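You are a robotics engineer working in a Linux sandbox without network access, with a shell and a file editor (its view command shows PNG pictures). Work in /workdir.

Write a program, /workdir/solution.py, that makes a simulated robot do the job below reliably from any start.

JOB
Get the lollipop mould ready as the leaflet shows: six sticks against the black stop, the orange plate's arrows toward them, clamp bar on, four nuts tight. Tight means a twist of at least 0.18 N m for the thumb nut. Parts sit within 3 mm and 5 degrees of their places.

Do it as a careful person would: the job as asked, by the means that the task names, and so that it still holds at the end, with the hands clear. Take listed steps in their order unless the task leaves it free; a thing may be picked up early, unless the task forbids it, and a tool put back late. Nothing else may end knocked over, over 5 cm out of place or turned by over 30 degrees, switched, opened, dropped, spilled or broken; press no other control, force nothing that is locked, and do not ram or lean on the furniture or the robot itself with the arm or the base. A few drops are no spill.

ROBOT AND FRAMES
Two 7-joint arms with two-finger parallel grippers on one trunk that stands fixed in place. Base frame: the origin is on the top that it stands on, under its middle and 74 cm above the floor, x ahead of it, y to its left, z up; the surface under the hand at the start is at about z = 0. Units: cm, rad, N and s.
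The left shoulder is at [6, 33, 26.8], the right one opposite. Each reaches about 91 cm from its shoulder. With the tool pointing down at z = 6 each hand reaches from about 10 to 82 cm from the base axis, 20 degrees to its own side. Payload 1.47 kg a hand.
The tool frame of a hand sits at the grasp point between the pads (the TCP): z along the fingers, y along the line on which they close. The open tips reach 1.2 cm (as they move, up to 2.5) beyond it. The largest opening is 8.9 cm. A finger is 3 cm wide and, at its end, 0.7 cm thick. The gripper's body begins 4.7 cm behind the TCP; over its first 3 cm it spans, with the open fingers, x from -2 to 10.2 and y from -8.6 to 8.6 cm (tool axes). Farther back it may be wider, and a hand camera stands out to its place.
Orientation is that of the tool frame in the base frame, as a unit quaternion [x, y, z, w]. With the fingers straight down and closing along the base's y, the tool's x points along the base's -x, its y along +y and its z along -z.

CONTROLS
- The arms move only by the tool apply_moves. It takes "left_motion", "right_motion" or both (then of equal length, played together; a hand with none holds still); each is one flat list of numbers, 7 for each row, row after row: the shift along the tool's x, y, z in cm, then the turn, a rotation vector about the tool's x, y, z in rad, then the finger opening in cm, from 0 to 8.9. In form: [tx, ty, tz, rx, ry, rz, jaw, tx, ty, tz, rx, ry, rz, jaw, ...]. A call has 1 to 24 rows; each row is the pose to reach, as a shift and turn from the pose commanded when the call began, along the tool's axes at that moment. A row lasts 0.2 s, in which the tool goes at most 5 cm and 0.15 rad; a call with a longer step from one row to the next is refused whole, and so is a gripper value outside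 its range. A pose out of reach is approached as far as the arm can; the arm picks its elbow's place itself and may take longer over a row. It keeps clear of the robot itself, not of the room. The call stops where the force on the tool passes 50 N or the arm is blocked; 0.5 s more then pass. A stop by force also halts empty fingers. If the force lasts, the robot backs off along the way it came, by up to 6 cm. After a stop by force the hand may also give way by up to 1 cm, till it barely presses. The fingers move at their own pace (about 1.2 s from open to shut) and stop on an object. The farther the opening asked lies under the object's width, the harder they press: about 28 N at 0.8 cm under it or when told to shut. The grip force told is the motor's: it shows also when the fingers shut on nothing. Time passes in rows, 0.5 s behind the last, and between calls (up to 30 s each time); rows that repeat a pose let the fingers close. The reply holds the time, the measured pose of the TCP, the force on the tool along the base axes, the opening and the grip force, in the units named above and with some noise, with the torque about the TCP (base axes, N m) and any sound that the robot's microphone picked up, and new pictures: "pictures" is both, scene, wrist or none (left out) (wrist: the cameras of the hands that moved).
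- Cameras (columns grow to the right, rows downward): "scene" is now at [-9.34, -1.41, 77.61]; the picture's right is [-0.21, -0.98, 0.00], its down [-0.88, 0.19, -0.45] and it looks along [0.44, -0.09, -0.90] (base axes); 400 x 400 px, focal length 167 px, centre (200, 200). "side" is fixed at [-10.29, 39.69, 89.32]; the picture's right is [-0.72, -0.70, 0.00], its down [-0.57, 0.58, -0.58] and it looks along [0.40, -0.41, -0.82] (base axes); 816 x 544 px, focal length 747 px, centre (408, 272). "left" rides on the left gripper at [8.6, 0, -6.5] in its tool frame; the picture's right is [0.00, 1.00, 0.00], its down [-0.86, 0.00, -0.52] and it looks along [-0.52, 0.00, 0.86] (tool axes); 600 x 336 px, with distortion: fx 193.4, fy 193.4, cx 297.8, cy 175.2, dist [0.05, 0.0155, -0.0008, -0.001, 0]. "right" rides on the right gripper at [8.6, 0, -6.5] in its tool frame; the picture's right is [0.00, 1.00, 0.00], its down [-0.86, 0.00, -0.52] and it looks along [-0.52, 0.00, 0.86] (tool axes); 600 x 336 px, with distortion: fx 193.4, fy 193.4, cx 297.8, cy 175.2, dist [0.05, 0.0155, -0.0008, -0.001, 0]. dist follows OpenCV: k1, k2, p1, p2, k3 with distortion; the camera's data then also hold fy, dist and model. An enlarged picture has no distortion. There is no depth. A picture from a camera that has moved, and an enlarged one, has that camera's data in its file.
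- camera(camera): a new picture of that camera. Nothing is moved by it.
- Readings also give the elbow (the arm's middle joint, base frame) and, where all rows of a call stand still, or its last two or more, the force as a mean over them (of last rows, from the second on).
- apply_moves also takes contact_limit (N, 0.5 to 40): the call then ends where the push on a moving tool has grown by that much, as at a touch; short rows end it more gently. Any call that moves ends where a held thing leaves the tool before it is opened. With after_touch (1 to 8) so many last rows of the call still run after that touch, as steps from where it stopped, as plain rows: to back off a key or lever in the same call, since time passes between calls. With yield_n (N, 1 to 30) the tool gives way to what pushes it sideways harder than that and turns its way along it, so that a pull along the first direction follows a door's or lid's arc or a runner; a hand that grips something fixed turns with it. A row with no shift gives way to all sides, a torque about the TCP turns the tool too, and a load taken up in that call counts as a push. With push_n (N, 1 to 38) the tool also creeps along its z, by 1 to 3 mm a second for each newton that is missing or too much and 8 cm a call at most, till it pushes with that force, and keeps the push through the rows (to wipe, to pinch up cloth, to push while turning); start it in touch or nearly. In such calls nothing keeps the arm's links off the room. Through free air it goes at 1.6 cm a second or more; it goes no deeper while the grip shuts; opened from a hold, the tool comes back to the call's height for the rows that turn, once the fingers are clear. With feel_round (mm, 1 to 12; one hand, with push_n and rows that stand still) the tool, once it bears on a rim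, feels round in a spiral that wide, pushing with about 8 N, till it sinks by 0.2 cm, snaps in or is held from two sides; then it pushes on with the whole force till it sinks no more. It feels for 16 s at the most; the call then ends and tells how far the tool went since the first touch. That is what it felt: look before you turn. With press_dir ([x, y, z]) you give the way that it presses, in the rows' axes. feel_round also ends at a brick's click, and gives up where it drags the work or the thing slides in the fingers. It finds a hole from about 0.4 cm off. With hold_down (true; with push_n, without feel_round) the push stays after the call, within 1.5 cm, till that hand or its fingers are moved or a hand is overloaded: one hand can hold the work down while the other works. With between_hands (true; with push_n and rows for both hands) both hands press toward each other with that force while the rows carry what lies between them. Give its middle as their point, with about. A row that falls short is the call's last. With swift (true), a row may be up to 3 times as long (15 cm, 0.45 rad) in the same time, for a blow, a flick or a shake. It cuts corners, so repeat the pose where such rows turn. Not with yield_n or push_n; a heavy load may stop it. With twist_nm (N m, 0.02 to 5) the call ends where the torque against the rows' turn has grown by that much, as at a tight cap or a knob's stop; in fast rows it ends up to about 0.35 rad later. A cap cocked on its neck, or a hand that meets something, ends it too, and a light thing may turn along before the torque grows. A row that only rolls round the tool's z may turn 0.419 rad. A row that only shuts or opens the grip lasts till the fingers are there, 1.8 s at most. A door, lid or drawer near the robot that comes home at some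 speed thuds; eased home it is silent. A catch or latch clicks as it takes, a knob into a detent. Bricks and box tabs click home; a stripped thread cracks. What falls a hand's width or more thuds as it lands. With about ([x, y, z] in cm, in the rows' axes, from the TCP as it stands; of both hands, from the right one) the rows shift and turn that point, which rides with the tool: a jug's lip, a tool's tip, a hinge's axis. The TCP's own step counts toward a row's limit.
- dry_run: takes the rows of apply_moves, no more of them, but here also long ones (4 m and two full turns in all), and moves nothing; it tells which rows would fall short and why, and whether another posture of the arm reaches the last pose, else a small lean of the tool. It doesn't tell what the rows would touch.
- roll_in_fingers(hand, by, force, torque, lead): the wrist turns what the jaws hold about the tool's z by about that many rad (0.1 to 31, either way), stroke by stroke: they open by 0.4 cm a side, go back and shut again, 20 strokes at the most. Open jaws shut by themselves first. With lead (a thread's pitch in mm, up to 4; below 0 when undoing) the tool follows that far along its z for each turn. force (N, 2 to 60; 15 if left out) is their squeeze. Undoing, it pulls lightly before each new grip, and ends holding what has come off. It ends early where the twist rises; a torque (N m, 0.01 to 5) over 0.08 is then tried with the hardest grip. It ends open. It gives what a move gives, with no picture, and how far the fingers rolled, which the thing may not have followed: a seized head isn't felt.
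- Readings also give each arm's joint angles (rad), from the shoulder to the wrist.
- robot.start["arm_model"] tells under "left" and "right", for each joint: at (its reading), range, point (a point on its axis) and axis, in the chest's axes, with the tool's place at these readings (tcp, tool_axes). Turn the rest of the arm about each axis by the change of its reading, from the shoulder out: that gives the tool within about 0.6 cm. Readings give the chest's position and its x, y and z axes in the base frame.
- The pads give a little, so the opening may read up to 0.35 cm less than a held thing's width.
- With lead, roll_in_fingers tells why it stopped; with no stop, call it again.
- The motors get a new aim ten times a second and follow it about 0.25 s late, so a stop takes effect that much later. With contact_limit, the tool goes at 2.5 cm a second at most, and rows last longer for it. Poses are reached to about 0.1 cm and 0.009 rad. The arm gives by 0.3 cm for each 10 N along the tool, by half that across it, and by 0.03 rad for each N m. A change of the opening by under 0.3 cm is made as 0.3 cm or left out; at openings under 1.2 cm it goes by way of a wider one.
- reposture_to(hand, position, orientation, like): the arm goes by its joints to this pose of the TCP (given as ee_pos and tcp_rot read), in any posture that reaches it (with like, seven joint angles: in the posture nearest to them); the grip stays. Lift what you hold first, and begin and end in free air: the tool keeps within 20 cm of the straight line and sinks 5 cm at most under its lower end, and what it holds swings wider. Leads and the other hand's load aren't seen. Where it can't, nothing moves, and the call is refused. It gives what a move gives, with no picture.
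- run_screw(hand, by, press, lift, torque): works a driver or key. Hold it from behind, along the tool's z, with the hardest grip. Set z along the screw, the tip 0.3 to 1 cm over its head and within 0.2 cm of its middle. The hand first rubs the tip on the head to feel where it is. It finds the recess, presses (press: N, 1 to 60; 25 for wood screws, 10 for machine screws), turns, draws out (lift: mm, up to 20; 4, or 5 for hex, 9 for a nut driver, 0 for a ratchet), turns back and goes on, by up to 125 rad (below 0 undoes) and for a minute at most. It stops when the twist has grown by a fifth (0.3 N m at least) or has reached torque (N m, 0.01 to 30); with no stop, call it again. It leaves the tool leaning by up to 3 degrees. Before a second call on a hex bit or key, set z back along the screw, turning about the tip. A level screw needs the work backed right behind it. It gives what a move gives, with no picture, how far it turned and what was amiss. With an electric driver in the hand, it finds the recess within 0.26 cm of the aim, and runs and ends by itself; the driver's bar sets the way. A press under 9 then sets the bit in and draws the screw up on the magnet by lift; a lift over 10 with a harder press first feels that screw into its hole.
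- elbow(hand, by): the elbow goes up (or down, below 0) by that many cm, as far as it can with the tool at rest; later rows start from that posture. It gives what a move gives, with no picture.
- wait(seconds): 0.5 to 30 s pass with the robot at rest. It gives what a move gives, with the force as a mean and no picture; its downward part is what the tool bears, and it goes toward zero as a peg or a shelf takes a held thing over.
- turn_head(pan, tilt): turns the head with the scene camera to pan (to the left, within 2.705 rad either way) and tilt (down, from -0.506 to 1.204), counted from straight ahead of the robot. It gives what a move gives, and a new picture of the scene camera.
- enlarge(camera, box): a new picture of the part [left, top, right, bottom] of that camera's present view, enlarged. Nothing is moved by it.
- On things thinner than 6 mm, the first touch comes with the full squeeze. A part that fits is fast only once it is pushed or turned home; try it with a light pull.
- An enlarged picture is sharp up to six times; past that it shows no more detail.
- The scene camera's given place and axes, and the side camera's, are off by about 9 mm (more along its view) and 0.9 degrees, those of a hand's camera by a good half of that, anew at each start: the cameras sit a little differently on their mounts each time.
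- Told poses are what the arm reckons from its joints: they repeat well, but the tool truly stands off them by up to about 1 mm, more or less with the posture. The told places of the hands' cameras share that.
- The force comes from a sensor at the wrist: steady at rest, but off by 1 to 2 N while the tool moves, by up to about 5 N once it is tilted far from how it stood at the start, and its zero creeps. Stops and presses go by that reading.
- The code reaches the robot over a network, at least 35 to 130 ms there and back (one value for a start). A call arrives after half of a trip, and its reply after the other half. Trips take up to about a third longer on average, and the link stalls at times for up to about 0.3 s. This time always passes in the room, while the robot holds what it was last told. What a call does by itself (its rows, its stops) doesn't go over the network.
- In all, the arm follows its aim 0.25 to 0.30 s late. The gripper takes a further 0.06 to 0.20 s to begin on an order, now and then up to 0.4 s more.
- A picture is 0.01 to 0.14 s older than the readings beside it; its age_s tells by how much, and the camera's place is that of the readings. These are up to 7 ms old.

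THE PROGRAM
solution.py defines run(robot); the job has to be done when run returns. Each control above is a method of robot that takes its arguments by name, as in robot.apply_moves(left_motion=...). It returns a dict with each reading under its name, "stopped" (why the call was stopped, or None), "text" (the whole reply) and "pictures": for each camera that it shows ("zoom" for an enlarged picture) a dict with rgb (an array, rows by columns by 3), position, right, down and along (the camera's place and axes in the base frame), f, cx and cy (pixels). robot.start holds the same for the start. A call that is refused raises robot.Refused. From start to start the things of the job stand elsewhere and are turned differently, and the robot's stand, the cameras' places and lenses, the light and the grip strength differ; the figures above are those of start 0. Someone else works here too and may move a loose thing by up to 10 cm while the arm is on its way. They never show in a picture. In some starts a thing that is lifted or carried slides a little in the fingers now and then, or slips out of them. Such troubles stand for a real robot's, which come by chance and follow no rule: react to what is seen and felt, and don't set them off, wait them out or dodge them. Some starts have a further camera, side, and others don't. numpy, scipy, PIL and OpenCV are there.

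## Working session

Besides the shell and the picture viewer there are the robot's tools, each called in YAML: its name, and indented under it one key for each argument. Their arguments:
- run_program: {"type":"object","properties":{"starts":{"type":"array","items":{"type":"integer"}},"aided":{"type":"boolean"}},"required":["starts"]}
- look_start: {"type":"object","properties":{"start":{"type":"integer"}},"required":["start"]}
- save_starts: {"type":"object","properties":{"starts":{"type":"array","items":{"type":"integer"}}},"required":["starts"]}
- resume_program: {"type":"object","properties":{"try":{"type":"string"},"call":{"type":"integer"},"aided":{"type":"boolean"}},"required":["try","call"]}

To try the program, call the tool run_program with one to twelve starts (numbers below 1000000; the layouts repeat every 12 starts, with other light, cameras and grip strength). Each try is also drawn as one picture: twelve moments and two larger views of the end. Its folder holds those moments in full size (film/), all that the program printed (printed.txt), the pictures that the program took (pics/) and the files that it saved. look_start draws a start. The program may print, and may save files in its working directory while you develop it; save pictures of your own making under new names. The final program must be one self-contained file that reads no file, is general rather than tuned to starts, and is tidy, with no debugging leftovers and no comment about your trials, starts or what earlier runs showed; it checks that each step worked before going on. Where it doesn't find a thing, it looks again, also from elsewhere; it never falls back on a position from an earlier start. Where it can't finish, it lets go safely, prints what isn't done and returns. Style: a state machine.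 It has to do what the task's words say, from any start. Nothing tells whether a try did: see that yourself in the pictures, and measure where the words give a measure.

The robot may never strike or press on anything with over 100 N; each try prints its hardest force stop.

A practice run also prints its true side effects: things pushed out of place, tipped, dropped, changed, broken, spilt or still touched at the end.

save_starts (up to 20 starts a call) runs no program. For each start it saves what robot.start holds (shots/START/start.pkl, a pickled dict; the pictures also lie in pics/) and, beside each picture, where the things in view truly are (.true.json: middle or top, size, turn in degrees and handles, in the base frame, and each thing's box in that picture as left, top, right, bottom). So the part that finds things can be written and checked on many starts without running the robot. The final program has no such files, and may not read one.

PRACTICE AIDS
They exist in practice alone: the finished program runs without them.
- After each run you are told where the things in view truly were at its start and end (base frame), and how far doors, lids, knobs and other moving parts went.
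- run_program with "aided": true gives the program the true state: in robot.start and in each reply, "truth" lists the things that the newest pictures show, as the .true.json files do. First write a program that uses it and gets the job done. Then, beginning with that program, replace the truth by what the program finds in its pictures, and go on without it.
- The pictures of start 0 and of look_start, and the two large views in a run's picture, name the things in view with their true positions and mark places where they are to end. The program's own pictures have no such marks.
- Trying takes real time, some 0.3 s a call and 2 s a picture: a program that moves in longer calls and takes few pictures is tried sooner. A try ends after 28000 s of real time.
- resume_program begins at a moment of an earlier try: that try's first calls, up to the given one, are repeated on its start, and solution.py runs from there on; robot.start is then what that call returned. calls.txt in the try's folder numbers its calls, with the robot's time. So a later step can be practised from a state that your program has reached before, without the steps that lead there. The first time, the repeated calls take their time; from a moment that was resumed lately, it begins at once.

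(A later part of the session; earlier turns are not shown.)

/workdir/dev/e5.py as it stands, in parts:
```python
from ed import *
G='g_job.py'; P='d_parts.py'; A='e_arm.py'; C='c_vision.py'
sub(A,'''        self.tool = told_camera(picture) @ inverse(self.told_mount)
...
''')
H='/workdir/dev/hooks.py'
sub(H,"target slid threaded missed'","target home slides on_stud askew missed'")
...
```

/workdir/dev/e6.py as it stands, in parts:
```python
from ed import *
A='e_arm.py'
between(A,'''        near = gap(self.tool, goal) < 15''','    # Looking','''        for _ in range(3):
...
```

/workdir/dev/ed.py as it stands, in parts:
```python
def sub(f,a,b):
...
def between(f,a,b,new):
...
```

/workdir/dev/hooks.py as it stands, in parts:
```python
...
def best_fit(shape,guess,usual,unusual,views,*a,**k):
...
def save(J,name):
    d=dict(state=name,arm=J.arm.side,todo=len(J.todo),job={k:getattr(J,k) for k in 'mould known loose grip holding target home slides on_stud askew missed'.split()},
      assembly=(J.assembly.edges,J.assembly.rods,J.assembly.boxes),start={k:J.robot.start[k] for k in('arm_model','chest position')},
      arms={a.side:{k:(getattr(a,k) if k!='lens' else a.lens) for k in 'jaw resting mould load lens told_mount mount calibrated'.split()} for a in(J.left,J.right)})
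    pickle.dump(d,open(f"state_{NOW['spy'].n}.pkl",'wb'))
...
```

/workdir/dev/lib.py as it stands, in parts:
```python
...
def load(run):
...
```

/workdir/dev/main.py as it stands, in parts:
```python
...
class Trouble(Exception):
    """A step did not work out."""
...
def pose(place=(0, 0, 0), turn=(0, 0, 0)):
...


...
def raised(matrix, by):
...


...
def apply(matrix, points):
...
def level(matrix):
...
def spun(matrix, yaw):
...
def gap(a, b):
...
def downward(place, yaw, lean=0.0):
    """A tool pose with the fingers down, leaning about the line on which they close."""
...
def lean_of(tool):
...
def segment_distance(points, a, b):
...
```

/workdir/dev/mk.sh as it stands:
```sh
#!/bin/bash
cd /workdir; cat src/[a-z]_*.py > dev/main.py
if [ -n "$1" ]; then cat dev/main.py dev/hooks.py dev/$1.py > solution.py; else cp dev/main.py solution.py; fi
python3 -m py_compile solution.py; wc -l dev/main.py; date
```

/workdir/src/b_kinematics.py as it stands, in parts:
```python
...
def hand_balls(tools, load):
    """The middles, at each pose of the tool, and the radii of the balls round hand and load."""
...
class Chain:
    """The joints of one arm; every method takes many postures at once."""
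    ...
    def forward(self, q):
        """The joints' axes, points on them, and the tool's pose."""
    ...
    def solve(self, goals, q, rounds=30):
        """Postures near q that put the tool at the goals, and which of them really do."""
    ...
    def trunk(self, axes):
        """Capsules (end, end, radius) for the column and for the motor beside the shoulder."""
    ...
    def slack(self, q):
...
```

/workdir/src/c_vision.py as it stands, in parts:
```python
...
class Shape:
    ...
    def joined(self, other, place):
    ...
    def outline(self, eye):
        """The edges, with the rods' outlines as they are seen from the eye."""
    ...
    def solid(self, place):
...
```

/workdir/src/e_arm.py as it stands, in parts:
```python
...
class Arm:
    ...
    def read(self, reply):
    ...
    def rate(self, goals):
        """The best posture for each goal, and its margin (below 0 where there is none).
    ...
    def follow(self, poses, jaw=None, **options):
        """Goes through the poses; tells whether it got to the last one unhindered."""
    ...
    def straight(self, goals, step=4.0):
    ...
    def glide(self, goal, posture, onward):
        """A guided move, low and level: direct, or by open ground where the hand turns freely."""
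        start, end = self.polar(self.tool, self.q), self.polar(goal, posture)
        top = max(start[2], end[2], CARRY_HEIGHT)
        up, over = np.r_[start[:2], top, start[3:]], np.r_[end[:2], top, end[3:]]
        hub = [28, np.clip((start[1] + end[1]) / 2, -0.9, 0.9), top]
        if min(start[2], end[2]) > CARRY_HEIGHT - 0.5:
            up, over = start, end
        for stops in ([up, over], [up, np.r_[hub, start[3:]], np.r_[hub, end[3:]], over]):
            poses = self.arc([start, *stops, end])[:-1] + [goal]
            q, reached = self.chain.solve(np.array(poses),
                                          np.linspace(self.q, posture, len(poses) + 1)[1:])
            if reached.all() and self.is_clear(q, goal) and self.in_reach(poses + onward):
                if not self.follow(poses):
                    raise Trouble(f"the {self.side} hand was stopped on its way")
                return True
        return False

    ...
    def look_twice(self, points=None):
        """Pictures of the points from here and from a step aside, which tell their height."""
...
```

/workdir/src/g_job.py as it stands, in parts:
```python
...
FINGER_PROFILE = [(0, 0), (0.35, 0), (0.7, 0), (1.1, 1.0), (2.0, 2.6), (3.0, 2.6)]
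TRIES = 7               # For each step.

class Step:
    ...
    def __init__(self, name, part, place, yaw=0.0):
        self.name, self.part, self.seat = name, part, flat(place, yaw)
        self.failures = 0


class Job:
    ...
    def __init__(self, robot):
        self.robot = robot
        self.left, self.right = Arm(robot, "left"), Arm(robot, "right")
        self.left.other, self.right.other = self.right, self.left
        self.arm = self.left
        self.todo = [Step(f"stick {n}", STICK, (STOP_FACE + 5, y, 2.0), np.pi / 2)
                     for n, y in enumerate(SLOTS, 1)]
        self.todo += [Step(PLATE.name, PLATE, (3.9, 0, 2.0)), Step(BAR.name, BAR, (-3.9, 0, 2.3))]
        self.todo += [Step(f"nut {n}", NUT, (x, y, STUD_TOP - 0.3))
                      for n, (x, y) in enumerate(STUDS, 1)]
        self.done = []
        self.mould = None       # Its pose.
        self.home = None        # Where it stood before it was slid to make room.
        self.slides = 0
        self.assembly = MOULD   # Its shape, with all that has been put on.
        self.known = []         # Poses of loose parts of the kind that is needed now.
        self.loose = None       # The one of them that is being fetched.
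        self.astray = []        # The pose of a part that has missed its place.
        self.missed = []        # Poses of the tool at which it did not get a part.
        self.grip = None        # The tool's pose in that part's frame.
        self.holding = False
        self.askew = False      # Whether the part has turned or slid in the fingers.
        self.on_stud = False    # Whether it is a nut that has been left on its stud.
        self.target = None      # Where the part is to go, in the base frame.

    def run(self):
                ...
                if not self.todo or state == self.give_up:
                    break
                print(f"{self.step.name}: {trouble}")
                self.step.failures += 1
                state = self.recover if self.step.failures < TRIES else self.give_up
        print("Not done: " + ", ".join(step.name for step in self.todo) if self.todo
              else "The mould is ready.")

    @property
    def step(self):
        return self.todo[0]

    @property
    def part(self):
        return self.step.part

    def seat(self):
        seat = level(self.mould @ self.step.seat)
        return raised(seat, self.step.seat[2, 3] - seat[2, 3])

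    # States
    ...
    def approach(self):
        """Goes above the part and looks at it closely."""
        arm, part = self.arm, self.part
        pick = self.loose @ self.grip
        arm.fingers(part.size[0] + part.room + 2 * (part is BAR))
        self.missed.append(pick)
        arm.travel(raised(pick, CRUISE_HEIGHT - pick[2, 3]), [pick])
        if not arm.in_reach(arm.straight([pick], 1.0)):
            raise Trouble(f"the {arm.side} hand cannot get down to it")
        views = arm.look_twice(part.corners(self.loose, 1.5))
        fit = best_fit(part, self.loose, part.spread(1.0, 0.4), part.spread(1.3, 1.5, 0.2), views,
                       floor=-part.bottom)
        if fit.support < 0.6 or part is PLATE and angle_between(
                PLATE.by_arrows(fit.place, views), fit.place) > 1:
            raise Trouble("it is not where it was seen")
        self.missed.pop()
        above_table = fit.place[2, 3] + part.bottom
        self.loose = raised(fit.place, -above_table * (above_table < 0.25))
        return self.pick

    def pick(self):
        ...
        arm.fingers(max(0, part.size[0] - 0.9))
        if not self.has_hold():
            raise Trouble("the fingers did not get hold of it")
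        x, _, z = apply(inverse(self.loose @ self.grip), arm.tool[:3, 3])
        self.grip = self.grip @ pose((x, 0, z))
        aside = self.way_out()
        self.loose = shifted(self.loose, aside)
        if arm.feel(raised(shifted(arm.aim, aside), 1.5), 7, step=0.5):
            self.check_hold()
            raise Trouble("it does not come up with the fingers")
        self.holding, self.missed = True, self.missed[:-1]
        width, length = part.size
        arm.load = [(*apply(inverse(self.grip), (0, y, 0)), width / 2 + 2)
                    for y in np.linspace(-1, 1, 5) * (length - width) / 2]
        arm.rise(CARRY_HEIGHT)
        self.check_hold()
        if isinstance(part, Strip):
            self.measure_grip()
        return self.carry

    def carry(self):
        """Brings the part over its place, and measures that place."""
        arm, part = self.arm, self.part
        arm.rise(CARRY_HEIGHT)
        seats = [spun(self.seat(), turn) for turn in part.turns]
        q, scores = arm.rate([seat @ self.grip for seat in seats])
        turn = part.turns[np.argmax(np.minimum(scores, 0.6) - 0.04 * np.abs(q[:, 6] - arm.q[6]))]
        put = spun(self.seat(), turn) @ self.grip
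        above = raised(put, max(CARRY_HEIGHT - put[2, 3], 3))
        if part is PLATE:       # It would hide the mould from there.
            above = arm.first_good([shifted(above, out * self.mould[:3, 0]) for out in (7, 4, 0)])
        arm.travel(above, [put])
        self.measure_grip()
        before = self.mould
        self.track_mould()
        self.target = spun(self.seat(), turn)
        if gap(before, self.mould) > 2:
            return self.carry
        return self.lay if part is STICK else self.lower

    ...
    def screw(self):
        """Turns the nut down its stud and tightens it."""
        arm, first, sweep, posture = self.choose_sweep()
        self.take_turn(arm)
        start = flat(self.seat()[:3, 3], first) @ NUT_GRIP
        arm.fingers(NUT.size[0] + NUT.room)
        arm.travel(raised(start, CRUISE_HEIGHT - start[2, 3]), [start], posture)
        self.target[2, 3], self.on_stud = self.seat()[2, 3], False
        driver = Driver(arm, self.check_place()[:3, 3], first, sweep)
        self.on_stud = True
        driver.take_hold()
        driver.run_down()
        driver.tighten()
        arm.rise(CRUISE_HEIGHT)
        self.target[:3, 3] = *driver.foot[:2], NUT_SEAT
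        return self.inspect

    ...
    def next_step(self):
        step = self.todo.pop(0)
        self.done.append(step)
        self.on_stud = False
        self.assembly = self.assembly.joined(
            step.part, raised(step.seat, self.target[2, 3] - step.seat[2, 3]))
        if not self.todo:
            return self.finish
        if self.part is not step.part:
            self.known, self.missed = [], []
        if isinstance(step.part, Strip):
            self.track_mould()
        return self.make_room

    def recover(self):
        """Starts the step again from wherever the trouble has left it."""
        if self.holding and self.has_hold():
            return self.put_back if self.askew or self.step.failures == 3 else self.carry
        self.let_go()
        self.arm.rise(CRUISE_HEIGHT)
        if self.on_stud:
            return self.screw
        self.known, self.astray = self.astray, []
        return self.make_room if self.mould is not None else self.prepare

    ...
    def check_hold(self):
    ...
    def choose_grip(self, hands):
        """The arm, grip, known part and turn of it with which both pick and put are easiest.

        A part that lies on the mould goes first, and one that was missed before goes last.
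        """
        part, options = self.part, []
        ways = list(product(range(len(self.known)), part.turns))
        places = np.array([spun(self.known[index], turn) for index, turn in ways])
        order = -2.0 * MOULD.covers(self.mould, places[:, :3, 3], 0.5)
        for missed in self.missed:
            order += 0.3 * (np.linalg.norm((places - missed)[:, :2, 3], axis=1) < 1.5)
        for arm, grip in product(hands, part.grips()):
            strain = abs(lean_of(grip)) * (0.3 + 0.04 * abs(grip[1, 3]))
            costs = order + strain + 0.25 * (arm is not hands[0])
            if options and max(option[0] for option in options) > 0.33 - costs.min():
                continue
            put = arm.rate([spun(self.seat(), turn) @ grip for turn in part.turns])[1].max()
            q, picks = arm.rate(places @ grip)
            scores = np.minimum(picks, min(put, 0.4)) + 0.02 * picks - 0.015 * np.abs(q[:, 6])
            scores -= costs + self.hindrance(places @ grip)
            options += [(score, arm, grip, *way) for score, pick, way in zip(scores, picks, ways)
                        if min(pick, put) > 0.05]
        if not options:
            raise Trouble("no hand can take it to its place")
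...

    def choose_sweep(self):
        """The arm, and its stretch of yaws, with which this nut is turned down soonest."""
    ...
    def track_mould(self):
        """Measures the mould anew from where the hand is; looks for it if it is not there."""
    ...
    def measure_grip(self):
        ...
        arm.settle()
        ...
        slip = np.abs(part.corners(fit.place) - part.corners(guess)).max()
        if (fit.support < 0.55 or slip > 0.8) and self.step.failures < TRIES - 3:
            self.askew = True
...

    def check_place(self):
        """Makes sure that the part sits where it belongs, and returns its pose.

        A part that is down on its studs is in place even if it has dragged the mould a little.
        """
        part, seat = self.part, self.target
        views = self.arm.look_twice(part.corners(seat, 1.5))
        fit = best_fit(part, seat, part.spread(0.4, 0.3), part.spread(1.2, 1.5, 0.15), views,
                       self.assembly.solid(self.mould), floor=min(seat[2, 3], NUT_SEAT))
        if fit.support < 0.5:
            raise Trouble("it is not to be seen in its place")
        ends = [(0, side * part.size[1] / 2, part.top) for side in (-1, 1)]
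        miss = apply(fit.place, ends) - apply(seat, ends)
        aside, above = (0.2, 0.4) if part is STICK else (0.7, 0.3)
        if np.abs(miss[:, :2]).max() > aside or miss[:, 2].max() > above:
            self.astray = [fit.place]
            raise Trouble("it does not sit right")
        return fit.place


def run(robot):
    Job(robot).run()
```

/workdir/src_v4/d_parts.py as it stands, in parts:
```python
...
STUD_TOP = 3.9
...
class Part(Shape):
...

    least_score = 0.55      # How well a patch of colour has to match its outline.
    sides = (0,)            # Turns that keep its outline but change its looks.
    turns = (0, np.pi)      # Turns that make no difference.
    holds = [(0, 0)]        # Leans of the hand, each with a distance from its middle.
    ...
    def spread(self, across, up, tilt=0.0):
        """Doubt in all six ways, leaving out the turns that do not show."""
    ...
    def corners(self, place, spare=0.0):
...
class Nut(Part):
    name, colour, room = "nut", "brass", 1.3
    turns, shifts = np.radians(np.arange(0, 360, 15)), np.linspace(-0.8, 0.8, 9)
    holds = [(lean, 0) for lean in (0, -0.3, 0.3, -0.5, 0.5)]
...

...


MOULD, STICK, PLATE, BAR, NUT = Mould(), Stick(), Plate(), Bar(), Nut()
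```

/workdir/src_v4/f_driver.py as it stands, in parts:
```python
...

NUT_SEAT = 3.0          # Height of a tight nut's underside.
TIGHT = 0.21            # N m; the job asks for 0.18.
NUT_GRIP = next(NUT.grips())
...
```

```bash
cd /workdir/dev && python3 - <<'E'
from ed import *
sub('d_parts.py','''    least_score = 0.55      # How well a patch of colour has to match its outline.
''','''    least_score = 0.55      # How well a patch of colour has to match its outline.
    least_support = 0.55    # How much of its outline has to lie on edges in close views.
''')
sub('d_parts.py','''    name, colour, room = "nut", "brass", 1.3
''','''    name, colour, least_support, room = "nut", "brass", 0.45, 1.3
''')
sub('e_arm.py','''                if not self.follow(poses):
''','''                if not self.follow(self.straight(poses, 4.9)):
''')
sub('f_driver.py','''NUT_SEAT = 3.0          # Height of a tight nut's underside.
''','''NUT_START = 3.6         # Height of the underside of a nut that has just been set on its stud,
NUT_SEAT = 3.0          # and of a tight one.
''')
g='g_job.py'
sub(g,'TRIES = 7               #','TRIES = 10              #')
sub(g,'(x, y, STUD_TOP - 0.3))','(x, y, NUT_START))')
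sub(g,'''        self.target = None      # Where the part is to go, in the base frame.
''','')
sub(g,'''    def seat(self):
        seat = level(self.mould @ self.step.seat)
''','''    @property
    def seat(self):
        """Where the part is to go, in the base frame."""
        seat = level(self.mould @ self.step.seat)
''')
sub(g,'''        if fit.support < 0.6 or part is PLATE and''','''        if fit.support < part.least_support or part is PLATE and''')
sub(g,'''            self.check_hold()
            raise Trouble("it does not come up with the fingers")
''','''            self.check_hold()
            self.on_stud = part is NUT and gap(self.loose, self.seat) < 2
            raise Trouble("it does not come up with the fingers")
''')
sub(g,'''        seats = [spun(self.seat(), turn) for turn in part.turns]
        q, scores = arm.rate([seat @ self.grip for seat in seats])
''','''        q, scores = arm.rate([spun(self.seat, turn) @ self.grip for turn in part.turns])
''')
sub(g,'''        put = spun(self.seat(), turn) @ self.grip
''','''        self.step.seat = spun(self.step.seat, turn)
        put = self.seat @ self.grip
''')
sub(g,'''        self.target = spun(self.seat(), turn)
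''','')
sub(g,'''        self.target[2, 3], self.on_stud = self.seat()[2, 3], False
''','''        self.on_stud = False
''')
sub(g,'''        arm, first, sweep, posture = self.choose_sweep()
''','''        self.step.seat[2, 3] = NUT_START
        arm, first, sweep, posture = self.choose_sweep()
''')
sub(g,'''        self.target[:3, 3] = *driver.foot[:2], NUT_SEAT
''','''        self.step.seat[2, 3] = NUT_SEAT
''')
sub(g,'''        self.assembly = self.assembly.joined(
            step.part, raised(step.seat, self.target[2, 3] - step.seat[2, 3]))
''','''        self.assembly = self.assembly.joined(step.part, step.seat)
''')
sub(g,'self.askew or self.step.failures == 3 else','self.askew or self.step.failures % 4 == 3 else')
sub(g,'self.step.failures < TRIES - 3','self.step.failures < TRIES / 2')
sub(g,'''            strain = abs(lean_of(grip)) * (0.3 + 0.04 * abs(grip[1, 3]))
''','''            lean = abs(lean_of(grip))
            strain = lean * (0.3 + 0.04 * abs(grip[1, 3])) + 2 * max(0, lean - 0.5)
''')
between(g,'    def check_place(self):','def run(robot)','''    def check_place(self):
        """Makes sure that the part sits where it belongs, and returns its pose."""
        part, seat = self.part, self.seat
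        views = self.arm.look_twice(part.corners(seat, 1.5))
        fit = best_fit(part, seat, part.spread(0.4, 0.3), part.spread(1.2, 1.5, 0.15), views,
                       self.assembly.solid(self.mould), floor=min(seat[2, 3], NUT_SEAT))
        if fit.support < part.least_support:
            raise Trouble("it is not to be seen in its place")
        if not self.is_seated(fit.place):
            self.track_mould()      # It may have moved along with the part.
        if not self.is_seated(fit.place):
            self.astray = [fit.place]
            raise Trouble("it does not sit right")
        return fit.place

    def is_seated(self, place):
        """A part that is down on its studs is in place even if it has dragged the mould a bit."""
        part = self.part
        ends = [(0, side * part.size[1] / 2, part.top) for side in (-1, 1)]
        miss = apply(place, ends) - apply(self.seat, ends)
        aside, above = (0.2, 0.4) if part is STICK else (0.7, 0.3)
        return np.abs(miss[:, :2]).max() < aside and miss[:, 2].max() < above


''')
s=open('/workdir/src/g_job.py').read().replace('self.seat()','self.seat').replace('self.target','self.seat'); open('/workdir/src/g_job.py','w').write(s)
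sub('/workdir/dev/hooks.py','holding target home','holding home')
s=open('/workdir/dev/hooks.py').read().replace('self.target','self.seat'); open('/workdir/dev/hooks.py','w').write(s)
E
echo "" > t_dev.py; grep -n "self.seat\b" ../src/g_job.py | cut -c1-130; cat > y9.py <<'E'
from lib import *
st=pickle.load(open('/workdir/shots/10/start.pkl','rb'))
ch=Chain(st['arm_model']['left'],np.array(st['chest position'])); print(ch.high)
for ok,p,y,q in [(0,(16.74,35.06),165,[0.7,-0.9,-0.7,3.0,-0.5,1.6,0.2]),(0,(16.51,35.67),-135,[0.2,-1.0,-0.8,3.0,-0.4,1.5,0.8]),(0,(17.15,35.31),165,[0.6,-0.9,-0.6,2.9,-0.4,1.5,0.2]),(0,(17.48,35.36),165,[0.6,-0.9,-0.6,2.9,-0.4,1.5,0.2]),(1,(16.67,35.56),-165,[0.4,-0.9,-0.7,2.9,-0.4,1.5,0.5]),(1,(17.35,35.91),-165,[-0.3,-0.7,0.0,2.9,0.0,1.4,0.0]),(1,(16.67,35.28),-165,[-0.8,-0.9,0.6,2.9,0.4,1.5,-0.4])]:
    G=np.array([downward((*p,z),np.radians(y),-.5) for z in(12,10,6,3)]); Q,r=ch.solve(G,np.tile(q,(4,1)))
    axes,points,tools=ch.forward(Q); hand,radii=hand_balls(tools,[])
    o=[]
    for a,b,rad in ch.trunk(axes)+[(ch.shoulder, points[:, 2:3], 5.0)]:
        g=segment_distance(hand,a,b)-rad-radii; o.append(f"{g.min(1).round(1)}b{g.argmin(1)[1]}")
    print(ok,*o,ch.slack(Q).round(2))
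E
python3 y9.py
```

```text
21:        self.name, self.part, self.seat = name, part, flat(place, yaw)
177:            self.on_stud = part is NUT and gap(self.loose, self.seat) < 2
193:        q, scores = arm.rate([spun(self.seat, turn) @ self.grip for turn in part.turns])
196:        put = self.seat @ self.grip
214:        offset = away @ (self.seat @ self.grip - self.seat)[:3, 3]
216:        put = shifted(self.seat, spare * away) @ self.grip
242:        put = self.seat @ self.grip
244:                 raised(put, STUD_TOP + 0.6 - self.seat[2, 3]))
264:        start = flat(self.seat[:3, 3], first) @ NUT_GRIP
391:            put = arm.rate([spun(self.seat, turn) @ grip for turn in part.turns])[1].max()
405:                   for sweep in Driver.sweeps(arm, self.seat[:3, 3])]
528:        part, seat = self.part, self.seat
545:        miss = apply(place, ends) - apply(self.seat, ends)
[3.054 2.059 3.054 3.159 3.054 3.107 3.054]
0 [0.8 0.8 0.8 0.8]b0 [5.5 5.6 6.4 7.6]b5 [6.8 6.9 7.7 8.9]b5 [0.21 0.18 0.13 0.12]
0 [0.7 0.7 0.7 0.7]b0 [5.3 5.3 6.2 7.3]b5 [6.6 6.6 7.5 8.6]b5 [0.19 0.16 0.11 0.1 ]
0 [1.3 1.3 1.3 1.3]b0 [5.9 6.  6.8 7.9]b5 [7.2 7.3 8.1 9.2]b5 [0.22 0.18 0.14 0.12]
0 [1.6 1.6 1.6 1.6]b0 [6.3 6.3 7.1 8.2]b5 [7.6 7.6 8.4 9.5]b5 [0.22 0.19 0.15 0.13]
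1 [0.9 0.9 0.9 0.9]b0 [6.  6.  6.8 8. ]b5 [7.3 7.3 8.1 9.3]b5 [0.22 0.19 0.14 0.12]
1 [1.7 1.7 1.7 1.7]b0 [6.7 6.8 7.6 8.6]b5 [8.  8.1 8.9 9.9]b5 [0.22 0.19 0.14 0.12]
1 [0.9 0.9 0.9 0.9]b0 [2.8 2.8 3.4 4.3]b5 [7.2 7.3 8.1 9.2]b5 [0.21 0.18 0.14 0.12]
```

```bash
cd /workdir && dev/mk.sh t_dev && awk 'length>100' src/*.py; cd dev && (python3 mock.py 0 1 2 3 4 5 > /tmp/m1.txt 2>&1 & python3 mock.py 6 7 8 9 10 11 > /tmp/m2.txt 2>&1; wait; cat /tmp/m1.txt /tmp/m2.txt | grep -v "is ready")
```

```text
1682 dev/main.py
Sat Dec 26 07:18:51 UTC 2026
0 sim 791 cpu 9 {'r': 37, 'a': 391, 'short': 0} sL sL sL sL sL sL oR cR0.5 nL [L4.9] nL [L3.0] nL [L4.9] nL-0.3 [L4.9]
1 sim 761 cpu 10 {'r': 36, 'a': 372, 'short': 2} sL sL sL sL sL sL oR cR0.5 nL [L4.9] nL [L4.9] nL-0.3 [L4.9] nL-0.5 [L4.9]
2 sim 776 cpu 10 {'r': 38, 'a': 387, 'short': 0} sL sL sL sL sL sL oR cR0.5 nL [L4.9] nL-0.3 [L3.3] nL-0.3 [L4.9] nL-0.3 [L4.9]
3 sim 808 cpu 10 {'r': 36, 'a': 409, 'short': 0} room -4.2->0.9 [3.  2.5] 0.24 sL sL sL sL sL sL oR cR nL [L4.9] nL [L3.3] nL-0.3 [L4.9] nL-0.3 [L3.8]
4 sim 798 cpu 10 {'r': 37, 'a': 393, 'short': 4} room -2.9->1.7 [2. 1.] 0.24 sL sL sL sL sL sL oR cR nL [L4.9] nL [L3.8] nL [L4.9] nL-0.3 [L4.9]
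5 sim 780 cpu 9 {'r': 36, 'a': 399, 'short': 2} sL sL sL sL sL sL oR cR0.5 nL [L4.9] nL [L3.1] nL-0.3 [L4.9] nL-0.3 [L3.8]
6 sim 764 cpu 10 {'r': 35, 'a': 374, 'short': 2} sL sL sL sL sL sL oR cR0.5 nL [L4.9] nL [L4.9] nL-0.3 [L4.9] nL-0.5 [L4.9]
7 sim 764 cpu 9 {'r': 37, 'a': 374, 'short': 2} sL sL sL sL sL sL oR cR nL [L4.9] nL [L4.9] nL-0.3 [L4.9] nL-0.3 [L4.9]
8 sim 770 cpu 10 {'r': 35, 'a': 374, 'short': 2} sL sL sL sL sL sL oR cR nL [L4.9] nL-0.3 [L4.9] nL-0.3 [L4.9] nL-0.5 [L4.9]
9 sim 762 cpu 10 {'r': 38, 'a': 373, 'short': 2} sL sL sL sL sL sL oR cR nL [L4.9] nL [L4.9] nL-0.3 [L4.9] nL-0.3 [L4.9]
10 sim 807 cpu 12 {'r': 38, 'a': 392, 'short': 1} room -1.4->1.6 [ 1.5 -0.5] -0.12 sL sL sL sL sL0.3 sL0.3 oR0.3 cR0.5 nL-0.3 [L4.9] nL-0.3 [L4.9] nL-0.5 [L4.9] nL-0.3 [R3.8]
11 sim 758 cpu 9 {'r': 35, 'a': 373, 'short': 0} sL sL sL sL sL sL oR cR nL [L4.9] nL [L4.9] nL [L4.9] nL-0.5 [L4.9]
```

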